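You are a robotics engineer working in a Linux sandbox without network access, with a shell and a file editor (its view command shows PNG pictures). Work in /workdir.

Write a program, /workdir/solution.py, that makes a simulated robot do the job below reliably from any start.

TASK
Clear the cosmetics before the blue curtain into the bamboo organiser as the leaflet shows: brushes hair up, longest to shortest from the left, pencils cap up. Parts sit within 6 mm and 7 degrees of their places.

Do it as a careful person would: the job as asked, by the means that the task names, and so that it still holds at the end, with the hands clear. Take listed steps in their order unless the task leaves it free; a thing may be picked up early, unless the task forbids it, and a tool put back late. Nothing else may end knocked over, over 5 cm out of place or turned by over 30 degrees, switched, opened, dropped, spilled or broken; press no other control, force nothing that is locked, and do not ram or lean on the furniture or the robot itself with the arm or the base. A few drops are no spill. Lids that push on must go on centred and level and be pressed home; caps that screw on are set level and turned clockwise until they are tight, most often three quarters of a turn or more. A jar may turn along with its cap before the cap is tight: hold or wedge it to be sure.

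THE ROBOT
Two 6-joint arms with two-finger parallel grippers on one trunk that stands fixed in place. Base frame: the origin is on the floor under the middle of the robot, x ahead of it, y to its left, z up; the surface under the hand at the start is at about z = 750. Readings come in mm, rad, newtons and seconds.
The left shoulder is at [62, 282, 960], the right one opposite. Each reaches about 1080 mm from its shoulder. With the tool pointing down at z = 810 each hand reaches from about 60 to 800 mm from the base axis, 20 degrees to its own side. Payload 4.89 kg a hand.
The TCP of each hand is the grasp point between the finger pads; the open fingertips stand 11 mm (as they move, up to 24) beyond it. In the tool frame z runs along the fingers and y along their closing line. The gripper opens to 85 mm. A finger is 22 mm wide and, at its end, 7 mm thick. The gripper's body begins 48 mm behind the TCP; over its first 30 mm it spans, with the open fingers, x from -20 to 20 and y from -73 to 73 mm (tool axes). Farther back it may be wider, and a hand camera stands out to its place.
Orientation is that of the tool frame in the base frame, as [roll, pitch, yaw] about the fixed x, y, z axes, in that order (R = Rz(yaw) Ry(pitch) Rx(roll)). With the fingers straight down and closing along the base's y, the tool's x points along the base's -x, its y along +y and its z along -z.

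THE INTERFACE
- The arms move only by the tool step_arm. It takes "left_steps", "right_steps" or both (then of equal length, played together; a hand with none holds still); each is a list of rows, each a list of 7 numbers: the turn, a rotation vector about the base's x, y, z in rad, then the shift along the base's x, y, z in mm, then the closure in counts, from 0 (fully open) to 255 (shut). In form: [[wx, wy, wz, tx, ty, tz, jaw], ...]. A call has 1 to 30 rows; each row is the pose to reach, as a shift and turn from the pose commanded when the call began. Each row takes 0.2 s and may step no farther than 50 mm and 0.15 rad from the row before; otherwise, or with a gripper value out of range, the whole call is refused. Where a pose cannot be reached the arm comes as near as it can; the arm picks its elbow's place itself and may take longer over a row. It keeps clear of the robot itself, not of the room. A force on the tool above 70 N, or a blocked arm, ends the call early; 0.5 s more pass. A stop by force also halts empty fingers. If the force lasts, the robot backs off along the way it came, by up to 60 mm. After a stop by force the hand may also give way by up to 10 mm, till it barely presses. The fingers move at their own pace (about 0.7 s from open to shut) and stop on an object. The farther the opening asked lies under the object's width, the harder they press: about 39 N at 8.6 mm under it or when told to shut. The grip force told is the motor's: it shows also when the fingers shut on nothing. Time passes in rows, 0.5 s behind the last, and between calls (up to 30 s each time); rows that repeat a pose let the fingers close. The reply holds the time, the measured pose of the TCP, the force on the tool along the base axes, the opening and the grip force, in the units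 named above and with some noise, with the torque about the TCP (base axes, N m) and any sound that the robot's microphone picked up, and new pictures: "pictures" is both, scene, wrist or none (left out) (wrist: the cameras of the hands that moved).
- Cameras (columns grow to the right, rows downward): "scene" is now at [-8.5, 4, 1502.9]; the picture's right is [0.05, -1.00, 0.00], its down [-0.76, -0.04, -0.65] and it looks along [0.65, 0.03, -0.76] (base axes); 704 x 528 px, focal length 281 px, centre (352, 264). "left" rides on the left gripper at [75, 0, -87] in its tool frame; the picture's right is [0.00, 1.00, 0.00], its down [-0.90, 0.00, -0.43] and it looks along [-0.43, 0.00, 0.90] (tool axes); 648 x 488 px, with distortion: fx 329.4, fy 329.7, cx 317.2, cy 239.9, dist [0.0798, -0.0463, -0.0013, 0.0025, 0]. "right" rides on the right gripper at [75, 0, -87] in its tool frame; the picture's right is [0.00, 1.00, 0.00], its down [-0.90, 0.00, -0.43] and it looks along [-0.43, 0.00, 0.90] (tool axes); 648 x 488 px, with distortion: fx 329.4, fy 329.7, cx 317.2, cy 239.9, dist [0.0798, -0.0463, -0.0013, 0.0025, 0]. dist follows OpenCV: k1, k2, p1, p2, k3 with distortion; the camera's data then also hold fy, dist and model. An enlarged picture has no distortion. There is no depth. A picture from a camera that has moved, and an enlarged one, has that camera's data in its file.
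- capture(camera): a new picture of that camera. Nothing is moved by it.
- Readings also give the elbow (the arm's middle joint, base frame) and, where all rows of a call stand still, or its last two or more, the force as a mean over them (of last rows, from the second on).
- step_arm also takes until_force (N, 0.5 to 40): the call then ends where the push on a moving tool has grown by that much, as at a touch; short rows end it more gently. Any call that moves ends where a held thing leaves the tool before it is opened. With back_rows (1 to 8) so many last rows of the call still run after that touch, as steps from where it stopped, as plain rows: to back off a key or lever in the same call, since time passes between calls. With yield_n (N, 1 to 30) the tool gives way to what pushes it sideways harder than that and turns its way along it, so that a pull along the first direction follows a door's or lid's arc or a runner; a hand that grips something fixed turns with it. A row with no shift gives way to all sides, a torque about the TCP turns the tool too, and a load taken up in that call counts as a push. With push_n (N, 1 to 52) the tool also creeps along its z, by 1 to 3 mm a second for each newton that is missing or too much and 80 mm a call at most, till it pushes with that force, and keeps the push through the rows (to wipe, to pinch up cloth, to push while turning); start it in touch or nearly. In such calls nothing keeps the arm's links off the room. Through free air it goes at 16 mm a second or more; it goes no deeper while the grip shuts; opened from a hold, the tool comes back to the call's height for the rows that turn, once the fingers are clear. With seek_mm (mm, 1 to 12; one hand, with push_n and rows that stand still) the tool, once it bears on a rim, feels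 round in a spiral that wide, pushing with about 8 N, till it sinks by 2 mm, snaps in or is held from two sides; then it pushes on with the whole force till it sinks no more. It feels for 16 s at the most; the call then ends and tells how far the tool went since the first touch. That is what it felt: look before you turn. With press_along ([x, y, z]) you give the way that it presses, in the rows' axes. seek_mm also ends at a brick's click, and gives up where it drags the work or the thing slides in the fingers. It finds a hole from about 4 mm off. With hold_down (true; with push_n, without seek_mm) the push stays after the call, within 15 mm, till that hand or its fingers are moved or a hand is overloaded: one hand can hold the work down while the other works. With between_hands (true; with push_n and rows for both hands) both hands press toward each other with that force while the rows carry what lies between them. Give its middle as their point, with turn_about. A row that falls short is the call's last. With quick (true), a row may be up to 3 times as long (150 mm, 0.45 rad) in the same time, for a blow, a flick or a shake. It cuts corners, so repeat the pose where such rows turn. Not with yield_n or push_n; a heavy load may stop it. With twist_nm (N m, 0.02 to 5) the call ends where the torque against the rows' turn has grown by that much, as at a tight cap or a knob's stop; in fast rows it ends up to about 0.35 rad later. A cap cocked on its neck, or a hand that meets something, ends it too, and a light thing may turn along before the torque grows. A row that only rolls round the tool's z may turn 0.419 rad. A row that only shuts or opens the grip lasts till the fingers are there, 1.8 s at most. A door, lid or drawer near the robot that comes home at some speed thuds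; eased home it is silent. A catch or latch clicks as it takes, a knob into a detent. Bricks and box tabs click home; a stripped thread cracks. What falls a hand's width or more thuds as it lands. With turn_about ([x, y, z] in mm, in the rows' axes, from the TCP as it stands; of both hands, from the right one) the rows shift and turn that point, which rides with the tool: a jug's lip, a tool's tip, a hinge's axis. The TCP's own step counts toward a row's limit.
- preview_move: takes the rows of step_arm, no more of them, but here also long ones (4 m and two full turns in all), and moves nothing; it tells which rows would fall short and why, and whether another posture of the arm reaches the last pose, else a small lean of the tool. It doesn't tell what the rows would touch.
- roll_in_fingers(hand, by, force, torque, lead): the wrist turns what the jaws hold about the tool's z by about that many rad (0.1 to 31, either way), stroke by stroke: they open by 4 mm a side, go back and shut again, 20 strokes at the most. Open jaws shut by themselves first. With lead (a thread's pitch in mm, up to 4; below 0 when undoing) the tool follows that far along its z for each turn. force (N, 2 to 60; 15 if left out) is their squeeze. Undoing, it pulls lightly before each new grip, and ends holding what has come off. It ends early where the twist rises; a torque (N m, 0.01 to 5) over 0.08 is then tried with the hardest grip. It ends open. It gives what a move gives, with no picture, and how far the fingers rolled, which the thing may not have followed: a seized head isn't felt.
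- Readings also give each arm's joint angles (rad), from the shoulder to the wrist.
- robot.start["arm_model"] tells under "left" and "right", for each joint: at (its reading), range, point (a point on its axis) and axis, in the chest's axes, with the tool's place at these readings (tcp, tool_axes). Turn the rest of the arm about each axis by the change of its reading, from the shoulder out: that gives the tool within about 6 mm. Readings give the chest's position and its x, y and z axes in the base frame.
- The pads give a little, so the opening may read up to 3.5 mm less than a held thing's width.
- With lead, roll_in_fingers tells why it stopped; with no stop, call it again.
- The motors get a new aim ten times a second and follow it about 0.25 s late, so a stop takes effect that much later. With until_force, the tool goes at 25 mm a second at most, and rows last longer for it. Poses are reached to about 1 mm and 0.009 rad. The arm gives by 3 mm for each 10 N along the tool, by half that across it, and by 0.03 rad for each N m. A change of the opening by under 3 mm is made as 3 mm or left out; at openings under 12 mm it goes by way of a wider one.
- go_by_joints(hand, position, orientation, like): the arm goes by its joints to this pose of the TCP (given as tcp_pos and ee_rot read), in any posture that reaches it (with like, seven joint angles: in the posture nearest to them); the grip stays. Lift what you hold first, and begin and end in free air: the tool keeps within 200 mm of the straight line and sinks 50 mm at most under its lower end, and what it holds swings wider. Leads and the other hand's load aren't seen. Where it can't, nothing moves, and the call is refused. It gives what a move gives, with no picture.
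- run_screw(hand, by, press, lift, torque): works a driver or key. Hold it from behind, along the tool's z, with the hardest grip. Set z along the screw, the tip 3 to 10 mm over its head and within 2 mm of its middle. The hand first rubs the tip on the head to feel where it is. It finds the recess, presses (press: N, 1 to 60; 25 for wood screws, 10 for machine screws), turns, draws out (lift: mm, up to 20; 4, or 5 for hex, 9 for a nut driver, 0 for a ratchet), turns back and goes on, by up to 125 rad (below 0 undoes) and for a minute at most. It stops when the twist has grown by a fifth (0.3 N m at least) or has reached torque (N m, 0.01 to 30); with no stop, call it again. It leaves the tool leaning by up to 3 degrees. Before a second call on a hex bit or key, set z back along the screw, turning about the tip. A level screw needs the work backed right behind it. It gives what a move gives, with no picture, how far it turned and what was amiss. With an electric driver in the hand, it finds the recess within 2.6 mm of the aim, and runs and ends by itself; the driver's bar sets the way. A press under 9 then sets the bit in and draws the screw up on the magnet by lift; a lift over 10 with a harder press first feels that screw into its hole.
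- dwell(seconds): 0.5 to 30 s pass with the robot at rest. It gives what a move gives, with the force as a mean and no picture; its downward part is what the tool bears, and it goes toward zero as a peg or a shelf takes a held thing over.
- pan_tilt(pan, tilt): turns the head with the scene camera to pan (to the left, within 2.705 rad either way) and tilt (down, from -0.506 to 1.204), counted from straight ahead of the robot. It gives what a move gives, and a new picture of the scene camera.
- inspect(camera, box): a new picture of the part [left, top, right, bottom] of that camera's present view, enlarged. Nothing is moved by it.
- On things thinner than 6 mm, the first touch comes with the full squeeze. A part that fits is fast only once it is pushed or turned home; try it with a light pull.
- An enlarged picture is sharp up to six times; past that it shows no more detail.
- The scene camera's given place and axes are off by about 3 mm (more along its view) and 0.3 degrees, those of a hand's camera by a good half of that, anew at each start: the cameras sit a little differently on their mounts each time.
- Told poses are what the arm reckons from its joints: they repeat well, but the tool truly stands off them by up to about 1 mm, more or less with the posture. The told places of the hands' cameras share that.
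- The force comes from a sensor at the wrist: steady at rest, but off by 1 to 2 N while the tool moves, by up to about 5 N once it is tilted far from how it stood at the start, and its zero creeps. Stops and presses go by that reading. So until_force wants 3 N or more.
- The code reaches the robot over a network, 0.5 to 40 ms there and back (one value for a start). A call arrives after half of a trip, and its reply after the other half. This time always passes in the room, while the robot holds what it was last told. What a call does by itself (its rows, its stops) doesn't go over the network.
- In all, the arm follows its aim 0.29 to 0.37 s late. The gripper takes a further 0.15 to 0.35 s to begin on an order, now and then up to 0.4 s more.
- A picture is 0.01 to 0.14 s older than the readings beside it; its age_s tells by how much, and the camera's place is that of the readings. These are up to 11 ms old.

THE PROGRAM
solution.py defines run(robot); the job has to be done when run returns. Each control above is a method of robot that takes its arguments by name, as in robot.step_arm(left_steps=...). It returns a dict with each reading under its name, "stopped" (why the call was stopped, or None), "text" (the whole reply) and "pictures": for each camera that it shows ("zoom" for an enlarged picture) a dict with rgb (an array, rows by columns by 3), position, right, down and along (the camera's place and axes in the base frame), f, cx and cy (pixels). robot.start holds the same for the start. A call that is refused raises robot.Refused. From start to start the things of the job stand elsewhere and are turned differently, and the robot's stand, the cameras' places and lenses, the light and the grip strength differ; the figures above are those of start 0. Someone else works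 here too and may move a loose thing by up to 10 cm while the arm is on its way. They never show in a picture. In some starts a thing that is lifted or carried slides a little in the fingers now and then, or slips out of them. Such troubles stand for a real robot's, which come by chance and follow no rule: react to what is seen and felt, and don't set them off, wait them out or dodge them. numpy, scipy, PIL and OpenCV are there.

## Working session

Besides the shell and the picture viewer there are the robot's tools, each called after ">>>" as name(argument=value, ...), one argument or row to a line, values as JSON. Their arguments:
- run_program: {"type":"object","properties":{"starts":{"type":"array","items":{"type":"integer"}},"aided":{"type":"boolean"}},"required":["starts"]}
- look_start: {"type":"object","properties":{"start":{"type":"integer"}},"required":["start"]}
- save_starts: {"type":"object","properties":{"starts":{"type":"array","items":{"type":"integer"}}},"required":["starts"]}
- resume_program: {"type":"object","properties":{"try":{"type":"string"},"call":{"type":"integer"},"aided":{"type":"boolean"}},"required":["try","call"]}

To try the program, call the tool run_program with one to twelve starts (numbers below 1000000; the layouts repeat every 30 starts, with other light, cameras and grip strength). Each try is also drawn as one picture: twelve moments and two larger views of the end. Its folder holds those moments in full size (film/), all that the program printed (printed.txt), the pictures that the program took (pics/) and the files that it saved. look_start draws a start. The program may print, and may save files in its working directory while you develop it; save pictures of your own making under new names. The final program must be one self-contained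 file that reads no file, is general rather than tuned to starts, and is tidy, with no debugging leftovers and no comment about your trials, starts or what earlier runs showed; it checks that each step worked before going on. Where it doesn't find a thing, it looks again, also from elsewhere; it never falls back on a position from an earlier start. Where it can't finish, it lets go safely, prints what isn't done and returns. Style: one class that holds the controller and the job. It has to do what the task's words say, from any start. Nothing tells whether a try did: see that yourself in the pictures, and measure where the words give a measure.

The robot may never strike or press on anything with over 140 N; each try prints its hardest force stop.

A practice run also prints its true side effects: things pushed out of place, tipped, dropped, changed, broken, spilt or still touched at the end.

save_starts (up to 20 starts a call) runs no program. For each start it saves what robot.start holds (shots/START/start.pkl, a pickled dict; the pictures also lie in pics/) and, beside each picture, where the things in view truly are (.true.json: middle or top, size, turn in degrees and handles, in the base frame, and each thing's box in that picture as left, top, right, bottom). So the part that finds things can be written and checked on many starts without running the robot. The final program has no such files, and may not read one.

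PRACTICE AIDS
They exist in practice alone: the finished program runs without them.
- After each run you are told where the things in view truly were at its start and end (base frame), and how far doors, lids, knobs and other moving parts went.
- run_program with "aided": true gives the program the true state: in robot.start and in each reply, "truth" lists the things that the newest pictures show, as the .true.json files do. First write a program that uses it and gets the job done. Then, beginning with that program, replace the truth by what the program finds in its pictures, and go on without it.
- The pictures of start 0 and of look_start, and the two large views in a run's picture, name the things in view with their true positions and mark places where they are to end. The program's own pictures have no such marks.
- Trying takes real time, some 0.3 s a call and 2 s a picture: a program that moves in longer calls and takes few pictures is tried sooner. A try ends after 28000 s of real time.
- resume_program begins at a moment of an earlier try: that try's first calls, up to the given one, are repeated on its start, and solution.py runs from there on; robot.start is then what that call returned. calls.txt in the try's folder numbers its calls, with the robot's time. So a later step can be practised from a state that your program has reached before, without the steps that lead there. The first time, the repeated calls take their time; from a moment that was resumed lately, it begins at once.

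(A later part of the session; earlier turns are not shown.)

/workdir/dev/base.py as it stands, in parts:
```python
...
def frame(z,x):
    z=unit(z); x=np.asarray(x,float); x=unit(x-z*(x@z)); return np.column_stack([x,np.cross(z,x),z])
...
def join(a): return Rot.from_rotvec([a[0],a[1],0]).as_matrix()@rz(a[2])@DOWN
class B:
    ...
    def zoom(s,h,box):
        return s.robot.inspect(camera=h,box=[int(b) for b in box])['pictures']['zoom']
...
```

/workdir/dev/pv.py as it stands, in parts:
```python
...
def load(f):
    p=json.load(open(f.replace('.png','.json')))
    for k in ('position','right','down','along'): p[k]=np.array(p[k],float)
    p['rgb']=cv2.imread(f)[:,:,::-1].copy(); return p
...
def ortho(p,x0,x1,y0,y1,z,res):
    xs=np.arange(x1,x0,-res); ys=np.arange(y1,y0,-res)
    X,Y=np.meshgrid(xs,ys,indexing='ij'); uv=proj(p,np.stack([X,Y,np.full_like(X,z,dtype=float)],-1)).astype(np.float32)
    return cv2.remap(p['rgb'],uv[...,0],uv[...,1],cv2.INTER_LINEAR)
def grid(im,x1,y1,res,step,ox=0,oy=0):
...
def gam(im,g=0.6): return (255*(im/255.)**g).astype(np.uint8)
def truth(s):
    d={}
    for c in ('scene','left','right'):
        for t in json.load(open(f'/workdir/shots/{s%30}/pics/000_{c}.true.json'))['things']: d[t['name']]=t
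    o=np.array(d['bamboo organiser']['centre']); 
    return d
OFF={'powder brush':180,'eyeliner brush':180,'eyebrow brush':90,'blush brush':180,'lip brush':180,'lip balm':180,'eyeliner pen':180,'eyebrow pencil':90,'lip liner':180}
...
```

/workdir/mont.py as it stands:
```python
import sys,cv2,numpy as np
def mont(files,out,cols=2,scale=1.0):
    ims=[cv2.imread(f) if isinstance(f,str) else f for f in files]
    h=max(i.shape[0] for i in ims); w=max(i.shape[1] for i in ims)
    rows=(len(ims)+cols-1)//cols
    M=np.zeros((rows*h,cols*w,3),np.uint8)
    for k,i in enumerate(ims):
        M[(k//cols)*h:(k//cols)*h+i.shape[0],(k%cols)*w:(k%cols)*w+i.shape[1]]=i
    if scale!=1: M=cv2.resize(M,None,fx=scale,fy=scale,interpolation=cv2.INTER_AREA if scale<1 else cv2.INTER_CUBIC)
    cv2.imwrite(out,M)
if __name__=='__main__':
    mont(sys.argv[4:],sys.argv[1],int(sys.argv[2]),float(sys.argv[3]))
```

View /workdir/pics/a.png

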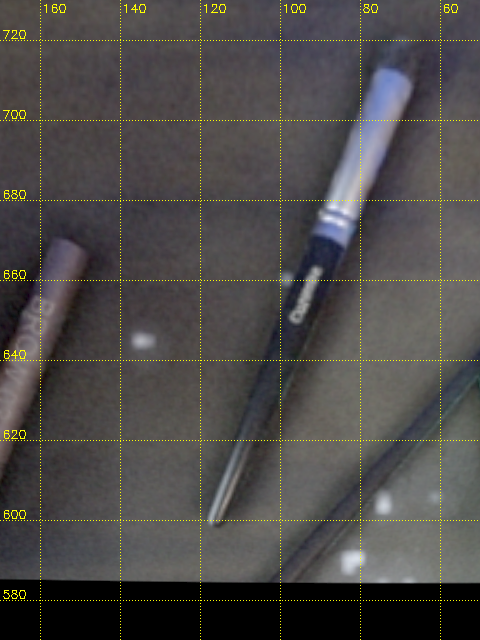

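```bash
mkdir -p /workdir/src; cd /workdir; cat > src/a_tables.py <<'E'
"""Sorts the cosmetics into the bamboo organiser.

The head camera finds the things, the hand cameras measure them before each grip. The left hand
sets everything into its hole; what it cannot take directly is first laid out in front of it.
Lengths are in mm, angles in rad. A pose is a 4 x 4 matrix; a thing's own z runs from its foot
to its top (hair, cap or lid).
"""
import itertools
from types import SimpleNamespace

import cv2
import numpy as np
from scipy.optimize import least_squares
from scipy.spatial.transform import Rotation

TABLE = 750.0
FLOOR = 755.5  # bottom of the organiser's holes
UP = np.array([0.0, 0.0, 1.0])

# The things in the leaflet's order. parts: (upper end, lower radius, upper radius, tint) from
# the foot up. hole: (x, y, rim height, radius) from the organiser's middle. rest: height of the
# axis at foot and top when lying. grip: the stretch that may be held. turns: how many equal
# turns about its axis fit the leaflet, where the leaflet shows one.
THINGS = {
    'powder brush': dict(
        parts=[(90, 2.8, 6.3, 'mint'), (121, 6.3, 6.1, 'mint'), (161, 6.4, 6.4, 'teal'),
               (184, 8.5, 10.0, 'tan')],
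        hole=(77, 4, 816, 7.8), rest=(2.8, 11.4), grip=(88, 135)),
    'eyeliner brush': dict(
        parts=[(90, 1.3, 2.9, 'black'), (130, 2.9, 2.8, 'black'), (161, 2.8, 2.4, 'metal'),
               (172, 2.0, 1.5, None)],
        hole=(77, -27, 816, 4.6), rest=(1.5, 3.8), grip=(84, 135)),
    'eyebrow brush': dict(
        parts=[(120, 5.6, 5.6, 'blue'), (160, 5.2, 3.2, 'blue'), (169, 3.0, 3.0, None)],
        hole=(77, -58, 816, 7.2), rest=(5.6, 5.6), grip=(82, 118)),
    'blush brush': dict(
        parts=[(92, 6.3, 7.0, 'white'), (131, 7.3, 7.5, 'metal'), (163, 9.5, 10.5, 'black')],
        hole=(77, -89, 816, 8.5), rest=(6.3, 7.7), grip=(80, 118)),
    'lip brush': dict(
        parts=[(72, 1.8, 3.7, 'black'), (101, 3.7, 3.5, 'black'), (140, 3.5, 3.5, 'metal'),
               (151, 3.0, 2.5, None)],
        hole=(77, -120, 816, 5.3), rest=(3.0, 3.8), grip=(80, 125)),
    'short brush': dict(
        parts=[(56, 2.2, 4.9, 'black'), (77, 4.9, 4.7, 'black'), (122, 4.8, 4.8, 'metal'),
               (131, 4.5, 4.0, None)],
        hole=(77, -151, 816, 6.5), rest=(4.8, 4.8), grip=(80, 110)),
    'lip balm': dict(
        parts=[(44.5, 7.0, 7.0, 'mint'), (78, 7.0, 7.0, 'mint')], square=True,
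        hole=(26, -5, 796, 9.4), rest=(7.0, 7.0), grip=(58, 70), seam=44.5, turns=4),
    'eyeliner pen': dict(
        parts=[(103, 4.2, 4.2, 'black')],
        hole=(26, -55, 796, 5.8), rest=(4.2, 4.2), grip=(58, 80), seam=74),
    'eyebrow pencil': dict(
        parts=[(82, 4.7, 4.7, 'brown')],
        hole=(26, -115, 796, 6.5), rest=(4.7, 4.7), grip=(58, 72), seam=57),
    'lip liner': dict(
        parts=[(88.5, 4.2, 4.2, 'brown')],
        hole=(26, -138, 796, 6.5), rest=(4.2, 4.2), grip=(58, 78), seam=62),
    'toner bottle': dict(
        parts=[(130, 24.5, 24.5, 'sky'), (170, 25.3, 25.3, 'sky')],
        hole=(52, 134, 790, 26.2), grip=(80, 115)),
    'lotion pump bottle': dict(
        parts=[(116, 25.0, 25.0, 'sky'), (143, 17.0, 17.0, 'sky'), (152, 4.5, 4.5, None),
               (165, 10.0, 10.0, 'white')],
        hole=(52, 64, 790, 26.6), grip=(75, 105), nozzle=(40, 158), turns=1),
    'face cream jar': dict(
        parts=[(31, 35.0, 35.0, 'lilac'), (48, 36.3, 36.3, 'mirror')],
        hole=(-50, 122, 767, 36.5), grip=(28, 36)),
    'cleansing balm jar': dict(
        parts=[(24, 32.0, 32.0, 'teal'), (40, 37.0, 36.5, 'aqua'), (48, 35.0, 26.0, 'aqua')],
        hole=(-50, 30, 767, 33.5), grip=(26, 34)),
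    'face powder jar': dict(
        parts=[(29.5, 31.0, 31.0, 'white'), (46.5, 30.5, 30.5, 'white')],
        hole=(-50, -56.5, 767, 32.5), grip=(26, 34)),
    'foundation bottle': dict(
        parts=[(40, 17.0, 17.0, 'tan'), (64, 11.3, 11.3, 'black')], square=True,
        hole=(-50, -132.5, 767, 25.0), grip=(26, 32), turns=4),
}
E
cat > src/b_geom.py <<'E'


# ---------------------------------------------------------------- geometry

def unit(v):
    return v / np.maximum(np.linalg.norm(v, axis=-1, keepdims=True), 1e-9)


def wrap(angle):
    return (angle + np.pi) % (2 * np.pi) - np.pi


def pose(place=(0, 0, 0), turn=(0, 0, 0)):
    """The pose with this origin, turned by this rotation vector."""
    matrix = np.eye(4)
    matrix[:3, :3] = cv2.Rodrigues(np.array(turn, float))[0]
    matrix[:3, 3] = place
    return matrix


def spin(angle):
    return pose(turn=(0, 0, angle))


def shifted(matrix, by):
    moved = matrix.copy()
    moved[..., :3, 3] += by
    return moved


def carry(matrix, points):
    """Points given in the frame of one or many poses, in the outer frame."""
    return np.asarray(points) @ np.swapaxes(matrix[..., :3, :3], -1, -2) + (
        matrix[..., None, :3, 3] if np.ndim(points) > 1 else matrix[..., :3, 3])


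def tool_pose(place, yaw, tilt=0.0):
    """Fingers down, then tilted toward the yaw's direction; the camera rides behind."""
    return pose(place, (0, 0, yaw)) @ pose(turn=(0, np.pi - tilt, 0))


def radius_at(thing, s):
    ends = [0] + [part[0] for part in thing.parts]
    knots = np.ravel([(low + 0.01, high) for low, high in zip(ends, ends[1:])])
    return np.interp(s, knots, np.ravel([part[1:3] for part in thing.parts]))


def resting_pose(thing, x, y, yaw):
    """The pose of a thing that lies or stands on the table with its middle at x, y."""
    if not thing.lies:
        return pose((x, y, TABLE), (0, 0, yaw))
    foot, top = thing.rest
    lean = np.pi / 2 - np.arcsin((top - foot) / thing.length)
    return (pose((x, y, TABLE + (foot + top) / 2), (0, 0, yaw)) @ pose(turn=(0, lean, 0))
            @ pose((0, 0, -thing.length / 2)))


def middle(thing, at=None):
    return carry(thing.pose if at is None else at, (0, 0, thing.length / 2))


def heading(thing):
    """The yaw of a resting thing."""
    way = thing.pose[:3, 2 if thing.lies else 0]
    return np.arctan2(way[1], way[0])
E
cat > src/c_see.py <<'E'


# ---------------------------------------------------------------- pictures

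def project(view, points):
    """Pixel positions (array indices) of points in the base frame."""
    local = (points - view.eye) @ view.axes
    depth = np.maximum(local[..., 2], 1.0)
    x, y = local[..., 0] / depth, local[..., 1] / depth
    k1, k2, p1, p2, k3 = view.dist
    r = np.minimum(x * x + y * y, 2.0)
    gain = 1 + r * (k1 + r * (k2 + r * k3))
    u = x * gain + 2 * p1 * x * y + p2 * (r + 2 * x * x)
    v = y * gain + 2 * p2 * x * y + p1 * (r + 2 * y * y)
    return np.stack([u * view.fx + view.cx - 0.5, v * view.fy + view.cy - 0.5], -1)


def sample(image, pixels):
    """The image's values at these pixel positions, zero outside it."""
    flat = pixels.reshape(-1, 2).astype(np.float32)
    padded = np.concatenate([flat, np.zeros((-len(flat) % 1024, 2), np.float32)])
    values = cv2.remap(image, padded.reshape(-1, 1024, 2), None, cv2.INTER_LINEAR)
    return values.reshape(len(padded), -1)[:len(flat)].reshape(pixels.shape[:-1] + image.shape[2:])


def make_view(picture, mount=np.zeros(6)):
    """A picture with its camera (corrected by a shift and turn in its own axes) and edges."""
    axes = np.column_stack([picture['right'], picture['down'], picture['along']])
    rgb = picture['rgb'].astype(np.float32)
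    log = np.log(cv2.GaussianBlur(rgb, (0, 0), 0.8) + 12)
    gx, gy = (cv2.Sobel(log, -1, *order) / 8 for order in ((1, 0), (0, 1)))
    return SimpleNamespace(
        eye=np.array(picture['position']) + axes @ mount[:3],
        axes=axes @ pose(turn=mount[3:])[:3, :3],
        fx=picture['f'], fy=picture.get('fy') or picture['f'], cx=picture['cx'], cy=picture['cy'],
        dist=np.zeros(5) if picture.get('dist') is None else picture['dist'],
        log=log, free=np.ones(rgb.shape[:2], np.float32),
        edges=np.dstack([(gx * gx).mean(2), (gx * gy).mean(2), (gy * gy).mean(2)]))


def section(thing, part):
    """The cross-section of a part, for radius 1."""
    angles = np.linspace(0, 2 * np.pi, 48, endpoint=False)
    ring = np.column_stack([np.cos(angles), np.sin(angles)])
    if thing.square and part[1] == thing.parts[0][1]:
        ring /= (ring ** 8).sum(1, keepdims=True) ** (1 / 8)
    return ring


def outline(thing, eye):
    """The edges that a thing shows to an eye in its own frame: middles and vectors."""
    pieces, low, below = [], 0.0, None
    for part, above in itertools.zip_longest(thing.parts, thing.parts[1:]):
        high, r_low, r_high, tint = part
        ring = section(thing, part)
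        sides = np.roll(ring, -1, 0) - ring
        normals = unit(sides[:, ::-1] * (1, -1))
        faces = ((eye[:2] - ring * r_low) * normals).sum(1) > 0
        steps = np.linspace(0, 1, max(2, int((high - low) / 4)) + 1)[:, None]
        for corner in ring[faces != np.roll(faces, 1)]:
            line = np.r_[corner * r_low, low] * (1 - steps) + np.r_[corner * r_high, high] * steps
            pieces.append(np.stack([line[:-1], line[1:]], 1))
        for s, r, other, open_to_eye in ((low, r_low, below, eye[2] < low),
                                         (high, r_high, above, eye[2] > high)):
            if other is not None and other[3] == tint and abs(other[1 + (s == low)] - r) < 0.1:
                continue
            loop = np.column_stack([ring * r, np.full(len(ring), s)])
            seen = faces | (open_to_eye and other is None)
            pieces.append(np.stack([loop, np.roll(loop, -1, 0)], 1)[seen][::1 if r > 15 else 2])
        low, below = high, part
    pieces = np.concatenate(pieces)
    return pieces.mean(1), pieces[:, 1] - pieces[:, 0]


def edge_scores(view, thing, poses):
    """For each pose, how well the thing's outline lies on edges (0 to 1); the share in view."""
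    centre = poses[len(poses) // 2]
    points, vectors = outline(thing, carry(np.linalg.inv(centre), view.eye))
    along = project(view, carry(centre, points + vectors / 2)) - project(
        view, carry(centre, points - vectors / 2))
    weights = np.linalg.norm(along, axis=1)
    tx, ty = unit(along).T
    pixels = project(view, carry(poses, points))
    edges = sample(view.edges, pixels)
    across = (edges * np.column_stack([ty * ty, -2 * tx * ty, tx * tx])).sum(-1)
    strength = np.sqrt(np.maximum(2 * across - edges[..., 0] - edges[..., 2], 0))
    free = sample(view.free, pixels)
    seen = free[len(poses) // 2] @ weights
    return strength / (strength + 0.06) * free @ weights / max(seen, 1), seen / weights.sum()


def fit_outline(view, thing, pose_of, spans):
    """Searches the parameters of pose_of, each within its span, for the best outline."""
    best, spans = np.zeros(len(spans)), np.array(spans, float)
    for count in (13, 7, 7):
        axes = [np.linspace(-span, span, count if span else 1) for span in spans]
        trials = best + np.array(list(itertools.product(*axes)))
        scores, share = edge_scores(view, thing, pose_of(trials))
        best, spans = trials[scores.argmax()], spans * 2.4 / (count - 1)
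    return pose_of(best[None])[0], scores.max(), share


def slid_poses(thing, at):
    """Maps rows of (along, across, turn) to poses of a thing that slides on the table."""
    centre = middle(thing, at)
    way = at[:3, 2 if thing.lies else 0]
    way = unit(way * (1, 1, 0))

    def pose_of(rows):
        turns = np.tile(np.eye(4), (len(rows), 1, 1))
        turns[:, :3, :3] = Rotation.from_rotvec(rows[:, 2:] * UP).as_matrix()
        turns[:, :3, 3] = centre + rows[:, :1] * way + rows[:, 1:2] * np.cross(UP, way)
        return turns @ shifted(at, -centre)
    return pose_of


def make_thing(name):
    spec = dict(square=False, seam=None, turns=0, nozzle=None, rest=None) | THINGS[name]
    return SimpleNamespace(name=name, length=spec['parts'][-1][0], lies=spec['rest'] is not None,
                           pose=None, stowed=False, **spec)
E
cat > dev/lib.py <<'E'
import glob, json, os, sys
import numpy as np, cv2
sys.path+=['/workdir','/workdir/dev']
_src=''.join(open(f).read() for f in sorted(glob.glob('/workdir/src/[a-z]_*.py')))
open('/workdir/dev/built.py','w').write(_src)
from built import *
from pv import load, truth, OFF, gam
from mont import mont
np.set_printoptions(suppress=True,linewidth=170,precision=2)
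def true_things(s):
    T=truth(s); out={}
    for n in THINGS:
        t=make_thing(n)
        if n not in T: continue
        c=T[n]['centre']; t.pose=resting_pose(t,c[0],c[1],np.radians(T[n]['yaw']+OFF.get(n,90))); out[n]=t
    return out,np.array(T['bamboo organiser']['centre'][:2]+[0.])
def draw(im,view,t,at=None,col=(0,255,255),k=1):
    at=t.pose if at is None else at
    P,V=outline(t,carry(np.linalg.inv(at),view.eye))
    for u,v in project(view,carry(at,P)):
        if abs(u)<5000 and abs(v)<5000: cv2.circle(im,(int((u+.5)*k),int((v+.5)*k)),0,col,-1)
E
cat > dev/p1.py <<'E'
from lib import *
import pickle,time
starts=[0,1,2,3,5,7,10,13,18,22,27,28]
out={}
for s in starts:
    T,o=true_things(s); fs=sorted(glob.glob(f'runs/009_start{s}/pics/*zoom.png'))
    for i in (0,1,6,7,8):
        p=load(fs[i]); v=make_view(p); res={}
        # common offset from the clear things
        offs=[]
        for n in ('powder brush','eyebrow brush','lip balm','face powder jar','blush brush','toner bottle'):
            t=T[n]; at,sc,sh=fit_outline(v,t,slid_poses(t,t.pose),(12,12,.08 if t.lies else 0))
            if sh>.8 and sc>.45: offs.append(middle(t,at)-middle(t))
        off=np.median(offs,0) if offs else np.zeros(3)
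        for n,t in T.items():
            at,sc,sh=fit_outline(v,t,slid_poses(t,shifted(t.pose,off)),(4,4,.09 if t.lies or t.square else 0))
            if sh>.8: res[n]=(at,sc,middle(t,at)-middle(t)-off)
        out[s,i]=(fs[i],res,off)
pickle.dump(out,open('dev/lab.pkl','wb'))
for n in THINGS:
    for grp in ((0,1),(6,7,8)):
        L=[r[1][n] for k,r in out.items() if k[1] in grp and n in r[1]]
        if L: print(f'{n:20s}',len(L),np.percentile([l[1] for l in L],[5,50,95]),np.mean([l[2][:2] for l in L],0),np.std([l[2][:2] for l in L],0),end=' | ')
    print()
print([out[s,0][2][:2].round() for s in starts])
ims=[]
for i in (0,1,6,8):
    f,res,off=out[2,i]; p=load(f); v=make_view(p); im=gam(p['rgb'],.7)[:,:,::-1].copy()
    for n in res: draw(im,v,make_thing(n),res[n][0])
    ims.append(im)
mont(ims,'pics/a.png',2)
E
time python3 dev/p1.py
```

```text
powder brush         9 [0.76 0.8  0.84] [-0.11  0.15] [0.97 0.68] | powder brush         12 [0.76 0.77 0.78] [-0.01  0.02] [0.32 0.65] | 
eyeliner brush       12 [0.52 0.61 0.7 ] [-0.8 -0.3] [0.87 0.77] | eyeliner brush       12 [0.59 0.61 0.65] [-1.61  0.16] [0.68 0.58] | 
eyebrow brush        12 [0.79 0.8  0.81] [-0.95 -0.68] [1.03 0.49] | eyebrow brush        24 [0.79 0.8  0.83] [-0.7   0.03] [0.9  0.69] | 
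blush brush          12 [0.65 0.72 0.73] [-1.54  0.47] [0.75 0.64] | blush brush          23 [0.71 0.73 0.77] [-0.5  -0.21] [0.83 1.05] | 
lip brush            12 [0.61 0.64 0.68] [-0.09  0.32] [1.01 0.46] | lip brush            20 [0.57 0.63 0.73] [-0.35 -0.5 ] [0.85 1.14] | 

lip balm             12 [0.84 0.85 0.87] [2.26 0.14] [0.82 0.47] | lip balm             22 [0.72 0.84 0.89] [1.56 0.48] [1.1 0.6] | 
eyeliner pen         20 [0.58 0.62 0.68] [-1.85  0.68] [1.19 1.44] | eyeliner pen         6 [0.56 0.6  0.69] [-1.03 -0.86] [1.5  1.51] | 
eyebrow pencil       12 [0.7  0.72 0.77] [-1.96  0.34] [1.12 0.5 ] | eyebrow pencil       12 [0.74 0.77 0.8 ] [-2.77  0.95] [0.77 0.8 ] | 
lip liner            12 [0.75 0.78 0.81] [ 1.46 -0.3 ] [0.8  0.51] | lip liner            23 [0.74 0.79 0.83] [1.48 0.42] [0.73 0.66] | 
toner bottle         4 [0.68 0.71 0.72] [ 0.67 -0.41] [0.91 0.61] | toner bottle         2 [0.6  0.64 0.68] [-0.04 -0.5 ] [0.03 0.24] | 
lotion pump bottle   5 [0.54 0.55 0.57] [ 1.48 -0.7 ] [0.76 0.71] | lotion pump bottle   3 [0.47 0.49 0.53] [-0.36 -1.4 ] [0.58 0.3 ] | 
face cream jar       12 [0.71 0.76 0.79] [ 1.84 -0.61] [1.41 0.5 ] | face cream jar       13 [0.65 0.74 0.78] [ 0.58 -0.7 ] [1.45 0.7 ] | 
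cleansing balm jar   20 [0.33 0.39 0.4 ] [ 0.95 -0.85] [1.88 1.38] | cleansing balm jar   21 [0.33 0.39 0.42] [-1.29  0.07] [2.65 1.52] | 
face powder jar      12 [0.56 0.59 0.6 ] [ 1.03 -0.39] [0.69 0.5 ] | face powder jar      18 [0.59 0.62 0.66] [ 0.12 -0.29] [0.45 0.82] | 
foundation bottle    12 [0.43 0.57 0.63] [2.64 0.02] [1.37 0.66] | foundation bottle    22 [0.5  0.53 0.6 ] [0.84 0.33] [0.99 1.15] | 
[array([1., 3.]), array([-0.,  3.]), array([ 2., -0.]), array([ 0., -1.]), array([-2.,  4.]), array([-0., -4.]), array([-8.,  8.]), array([4., 8.]), array([-7., -8.]), array([5., 4.]), array([-0.,  1.]), array([3., 1.])]
real	0m32.584s
user	0m29.912s
sys	0m3.932s
```

View /workdir/pics/a.png

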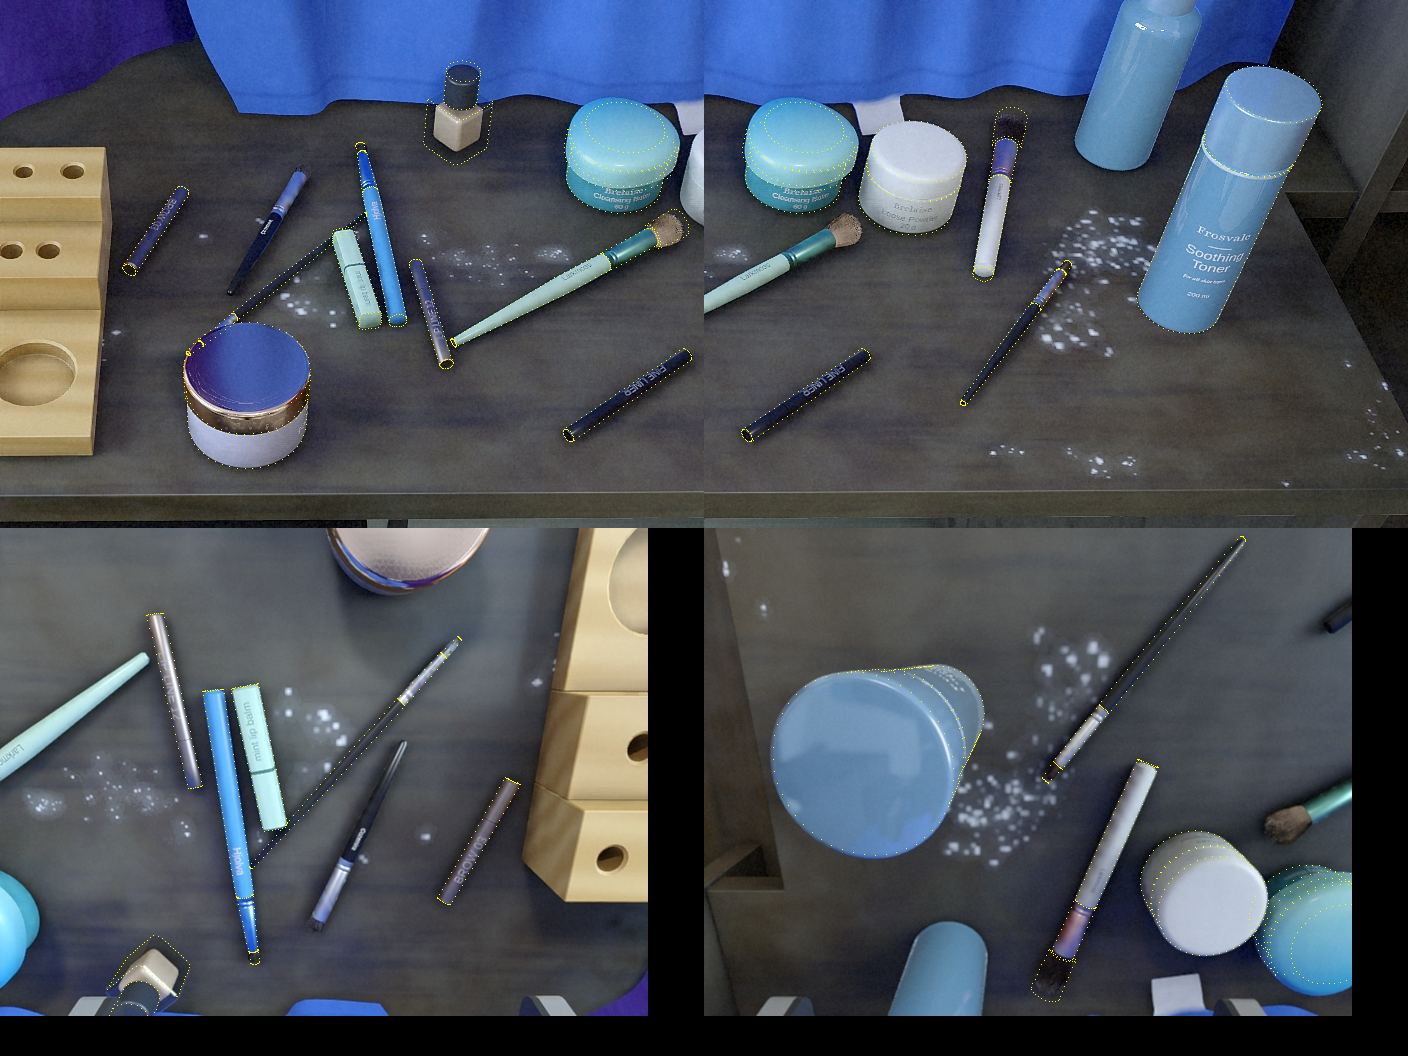

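```bash
cd /workdir; cat > dev/p2.py <<'E'
from lib import *
import pickle
out=pickle.load(open('dev/lab.pkl','rb'))
from collections import defaultdict
S=defaultdict(list); refs=[]
for (s,i),(f,res,off) in out.items():
    v=make_view(load(f)); T,o=true_things(s); g='S' if i<2 else 'W'
    X,Y=np.meshgrid(np.arange(-110,170,6),np.arange(-800,-190,6)); P=np.stack([X,Y,X*0+750],-1).reshape(-1,3)+o
    uv=project(v,P); ok=sample(v.free,uv)>.99; L=sample(v.log,uv[ok])
    feat=lambda L: np.column_stack([L.mean(1),L[:,0]-L[:,1],L[:,2]-L[:,1]])
    ref=np.median(feat(L),0); refs.append((g,*ref)); S['table',g].append(feat(L)-ref)
    for n,(at,sc,_) in res.items():
        t=make_thing(n); e=carry(np.linalg.inv(at),v.eye); az=np.arctan2(e[1],e[0]); low=0
        for k,(hi,r0,r1,tint) in enumerate(t.parts):
            ss,aa=np.meshgrid(np.linspace(low+2,hi-2,12),az+np.array([-.6,-.3,0,.3,.6])); r=radius_at(t,ss)
            P=np.stack([r*np.cos(aa),r*np.sin(aa),ss],-1).reshape(-1,3); low=hi
            if not t.lies and g=='W': continue
            S[n[:13]+f' {k} {tint}',g].append(feat(sample(v.log,project(v,carry(at,P))))-ref)
        if not t.lies:
            r=t.parts[-1][2]*.6; P=np.array([[x,y,t.length] for x in (-r,0,r) for y in (-r,0,r)])
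            S[n[:13]+' top',g].append(feat(sample(v.log,project(v,carry(at,P))))-ref)
for g in 'SW': R=np.array([r[1:] for r in refs if r[0]==g]); print(g,np.percentile(R,[0,50,100],0).T.ravel())
for k in dict.fromkeys(k[0] for k in S):
    print(f'{k:24s}',end='')
    for g in 'SW':
        if (k,g) in S:
            q=np.percentile(np.concatenate(S[k,g]),[10,50,90],0).T
            print(g,' '.join('%.1f/%.1f/%.1f'%tuple(q[0]).__iter__() if 0 else ('%.1f/%.1f/%.1f' if j==0 else '%.2f/%.2f/%.2f')%tuple(q[j]) for j in range(3)).replace('0.','.'),end='  ')
    print()
E
sed -i "s/'%.1f\/%.1f\/%.1f'%tuple(q\[0\]).__iter__() if 0 else //" dev/p2.py; python3 dev/p2.py
```

```text
S [ 4.01  4.16  4.33 -0.05  0.04  0.08 -0.02  0.04  0.11]
W [ 3.94  4.2   4.5  -0.11 -0.03  0.05 -0.02  0.05  0.13]
table                   S -.4/.0/.8 -.23/.00/.06 -.10/.00/.19  W -.5/.0/.7 -.19/.00/.06 -.08/.00/.19  
eyeliner brus 0 black   S -.9/-.6/.7 -.29/-.12/-.03 .01/.29/.50  W -.9/-.6/-.4 -.22/-.07/.01 .06/.21/.49  
eyeliner brus 1 black   S -.8/-.6/-.4 -.06/-.01/.05 .16/.24/.32  W -.6/-.4/-.2 -.02/.01/.04 -.01/.06/.15  
eyeliner brus 2 metal   S .2/.6/.8 -.21/-.07/.06 .03/.27/.61  W .6/.9/1.1 -.05/-.03/-.00 -.01/.04/.14  
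eyeliner brus 3 None    S -.1/.7/.9 -.04/-.01/.26 -.08/-.03/.93  W .5/.8/1.0 -.08/-.04/-.01 -.02/.01/.04  
eyebrow brush 0 blue    S .5/.8/.9 -.85/-.78/-.62 .27/.41/.48  W .3/.7/1.0 -.80/-.70/-.44 .26/.40/.49  
eyebrow brush 1 blue    S -.0/.1/.5 -1.13/-.97/-.68 .61/.96/1.14  W .0/.3/.9 -.97/-.75/-.42 .27/.68/1.00  
eyebrow brush 2 None    S -.7/-.5/-.3 -.13/-.04/.01 .04/.13/.34  W -.8/-.6/-.3 -.06/-.01/.03 .08/.13/.22  
lip balm 0 mint         S 1.0/1.2/1.3 -.30/-.27/-.22 -.08/-.05/-.02  W .8/1.1/1.2 -.29/-.23/-.19 -.08/-.05/-.01  
lip balm 1 mint         S 1.1/1.2/1.3 -.28/-.26/-.22 -.08/-.04/-.01  W .7/1.1/1.2 -.26/-.22/-.20 -.07/-.04/.01  
eyeliner pen 0 black    S -1.0/-.7/.1 -.22/-.12/-.03 .18/.36/.55  W -1.0/-.6/.1 -.13/-.03/.05 -.02/.15/.44  
eyebrow penci 0 brown   S -.3/-.1/.3 -.07/.03/.11 .21/.42/.63  W -.2/.1/.4 .06/.11/.17 -.02/.08/.29  
lip liner 0 brown       S .1/.4/.9 -.11/-.03/.03 .01/.22/.46  W .1/.7/1.2 -.01/.04/.13 -.08/.00/.26  
face cream ja 0 lilac   S .5/.9/1.1 -.07/-.03/.03 .01/.10/.16  
face cream ja 1 mirror  S -.4/-.1/.6 .06/.22/.34 -.44/-.25/-.08  
face cream ja top       S -.1/.3/.4 -.39/-.32/.24 .61/.71/.89  W .0/.3/.5 -.34/-.30/-.08 .51/.67/.74  
cleansing bal 0 teal    S -.0/.5/.9 -.93/-.60/-.29 -.00/.07/.14  
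cleansing bal 1 aqua    S .7/1.0/1.2 -.51/-.42/-.37 -.07/-.00/.05  
cleansing bal 2 aqua    S 1.1/1.2/1.3 -.45/-.38/-.30 -.04/.01/.07  
cleansing bal top       S .8/1.0/1.1 -.79/-.56/-.44 .05/.14/.28  W -4.0/.8/1.1 -.74/-.52/.02 -.05/.12/.24  
foundation bo 0 tan     S -.6/.6/1.0 -.04/.06/.11 -.25/-.16/.04  
foundation bo 1 black   S -.5/-.2/.0 -.21/-.14/-.04 .06/.13/.20  
foundation bo top       S -.3/-.2/-.0 -.48/-.21/-.07 .21/.45/.73  W -4.2/-.2/-.0 -.19/-.14/.03 -.05/.36/.48  
blush brush 0 white     S 1.0/1.2/1.4 -.09/-.05/-.00 -.02/.03/.07  W .5/1.0/1.3 -.06/-.02/.03 -.01/.03/.09  
blush brush 1 metal     S .2/.5/.7 -.12/.00/.17 .21/.51/.72  W .1/.5/.9 -.00/.15/.40 .05/.24/.56  
blush brush 2 black     S -1.0/-.7/-.1 -.01/.08/.16 -.02/.11/.20  W -1.3/-.9/-.4 -.00/.08/.16 .01/.10/.16  
lip brush 0 black       S -.8/-.6/-.4 -.17/-.11/-.05 .19/.30/.40  W -1.0/-.5/.2 -.06/.00/.07 -.09/.02/.17  
lip brush 1 black       S -.8/-.6/-.4 -.17/-.12/-.08 .27/.34/.41  W -1.0/-.7/-.4 -.09/-.03/.08 .01/.15/.30  
lip brush 2 metal       S .4/.6/.9 -.26/-.16/-.03 .12/.33/.47  W .4/.8/1.1 -.08/-.00/.09 -.08/.05/.25  
lip brush 3 None        S -.5/-.3/-.1 .10/.19/.26 -.08/-.02/.06  W -1.1/-.7/-.4 .09/.18/.24 -.09/-.04/.03  
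toner bottle 0 sky      S .7/.9/1.1 -.51/-.43/-.21 .12/.20/.28  
toner bottle 1 sky      S .9/1.0/1.1 -.37/-.31/-.25 .12/.16/.23  
toner bottle top        S -4.2/.8/1.0 -.39/-.29/.00 -.09/.20/.33  W .5/.6/.8 -.36/-.33/-.27 .16/.23/.37  
face powder j 0 white   S .6/1.0/1.2 -.12/-.07/-.03 -.08/-.02/.02  
face powder j 1 white   S 1.1/1.3/1.4 -.10/-.06/-.02 -.06/-.01/.03  
face powder j top       S 1.2/1.3/1.4 -.09/-.06/-.03 -.01/.04/.07  W 1.0/1.1/1.2 -.06/-.03/-.01 .00/.03/.07  
powder brush 0 mint     S .9/1.1/1.2 -.24/-.22/-.20 -.12/-.08/-.04  W 1.0/1.1/1.3 -.22/-.18/-.14 -.11/-.07/-.04  
powder brush 1 mint     S .8/1.0/1.1 -.25/-.22/-.20 -.14/-.08/-.03  W .8/1.0/1.1 -.25/-.22/-.17 -.10/-.06/-.03  
powder brush 2 teal     S .1/.4/.8 -.89/-.55/-.32 -.15/-.06/.22  W .1/.4/.8 -.86/-.52/-.38 -.16/-.05/.21  
powder brush 3 tan      S -4.2/-.4/.6 -.05/.04/.16 -.27/-.11/-.01  W -.6/-.0/.3 .04/.14/.18 -.23/-.18/.01  
lotion pump b 0 sky     S .6/.8/.9 -.49/-.42/-.32 .14/.19/.24  
lotion pump b 1 sky     S .8/.9/1.0 -.41/-.33/-.26 .14/.19/.23  
lotion pump b 2 None    S .9/1.2/1.3 -.12/-.09/-.04 -.03/-.00/.04  
lotion pump b 3 white   S 1.1/1.3/1.4 -.10/-.06/-.02 -.06/-.04/.01  
lotion pump b top       S .8/1.2/1.3 -.07/-.03/-.02 -.03/.00/.02  W .9/1.0/1.2 -.02/-.00/.01 -.05/-.02/-.01  
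```

```bash
cd /workdir; sed -n '/^def run/,$p' runs/009_start0/solution.py; cat > dev/t10.py <<'E'
import sys; sys.path+=['.','dev']
from pv import *; from mont import mont
acc=[]
for s in [0,1,2,3,5,7,10,13,18,22,27,28]:
    o=truth(s)['bamboo organiser']['centre']; p=load(glob.glob(f'runs/009_start{s}/pics/00[1-9]_scene.png')[0])
    acc.append(ortho(p,o[0]-160,o[0]+320,o[1]-940,o[1]+300,750,1)[:479,:1239])
im=gam(np.median(acc,0).astype(np.uint8))[:,:,::-1]
cv2.imwrite('pics/a.png',grid(im,320,300,1,50))
p=load('runs/009_start0/pics/004_zoom.png'); q=load('runs/009_start0/pics/005_zoom.png'); print({k:p[k] for k in p if k!='rgb'},{k:q[k] for k in q if k!='rgb'})
E
python3 dev/t10.py
```

```text
def run(robot):
    b=B(robot)
    T={t['name']:t for t in robot.start['truth']}
    o=np.array(T['bamboo organiser']['centre']); o[2]=0
    b.move('right',[400,-560,1100],DOWN); b.move('left',[400,540,1120],DOWN)
    sc=robot.pan_tilt(pan=0.0,tilt=0.8)['pictures']['scene']
    for y in (-330,-660):
        u,v=proj(sc,o+[40,y,770]); w=sc['f']*0.21
        b.zoom('scene',[u-w,v-w*.75,u+w,v+w*.75])
    for yaw,tilt,d in ((0,0,(-20,0)),(1.1,0,(-10,-50)),(-1.1,0,(-20,20)),(0,0.9,(-90,-60))):
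        r=b.move('left',o+[d[0],d[1],990 if tilt==0 else 900],att(yaw,tilt),hold=1,pictures='wrist')
        b.zoom('left',[108,0,540,324])
    b.move('left',o+[60,-300,990],DOWN,hold=1,pictures='wrist')
    b.zoom('left',[126,0,522,297])
    b.move('left',[400,540,1120],DOWN)
    for y in (-480,-690):
        b.move('right',o+[60,y,990],DOWN,hold=1,pictures='wrist')
        b.zoom('right',[126,0,522,297])
{'position': array([  -5.3,    0. , 1507.8]), 'right': array([ 9.e-04, -1.e+00,  0.e+00]), 'down': array([-7.175e-01, -6.000e-04, -6.966e-01]), 'along': array([ 6.966e-01,  6.000e-04, -7.175e-01]), 'f': 1668.3, 'cx': 417.3, 'cy': 130.5, 'age_s': 0.02} {'position': array([  -5.3,    0. , 1507.8]), 'right': array([ 9.e-04, -1.e+00,  0.e+00]), 'down': array([-7.175e-01, -6.000e-04, -6.966e-01]), 'along': array([ 6.966e-01,  6.000e-04, -7.175e-01]), 'f': 1668.3, 'cx': -164.1, 'cy': 130.5, 'age_s': 0.03}
```

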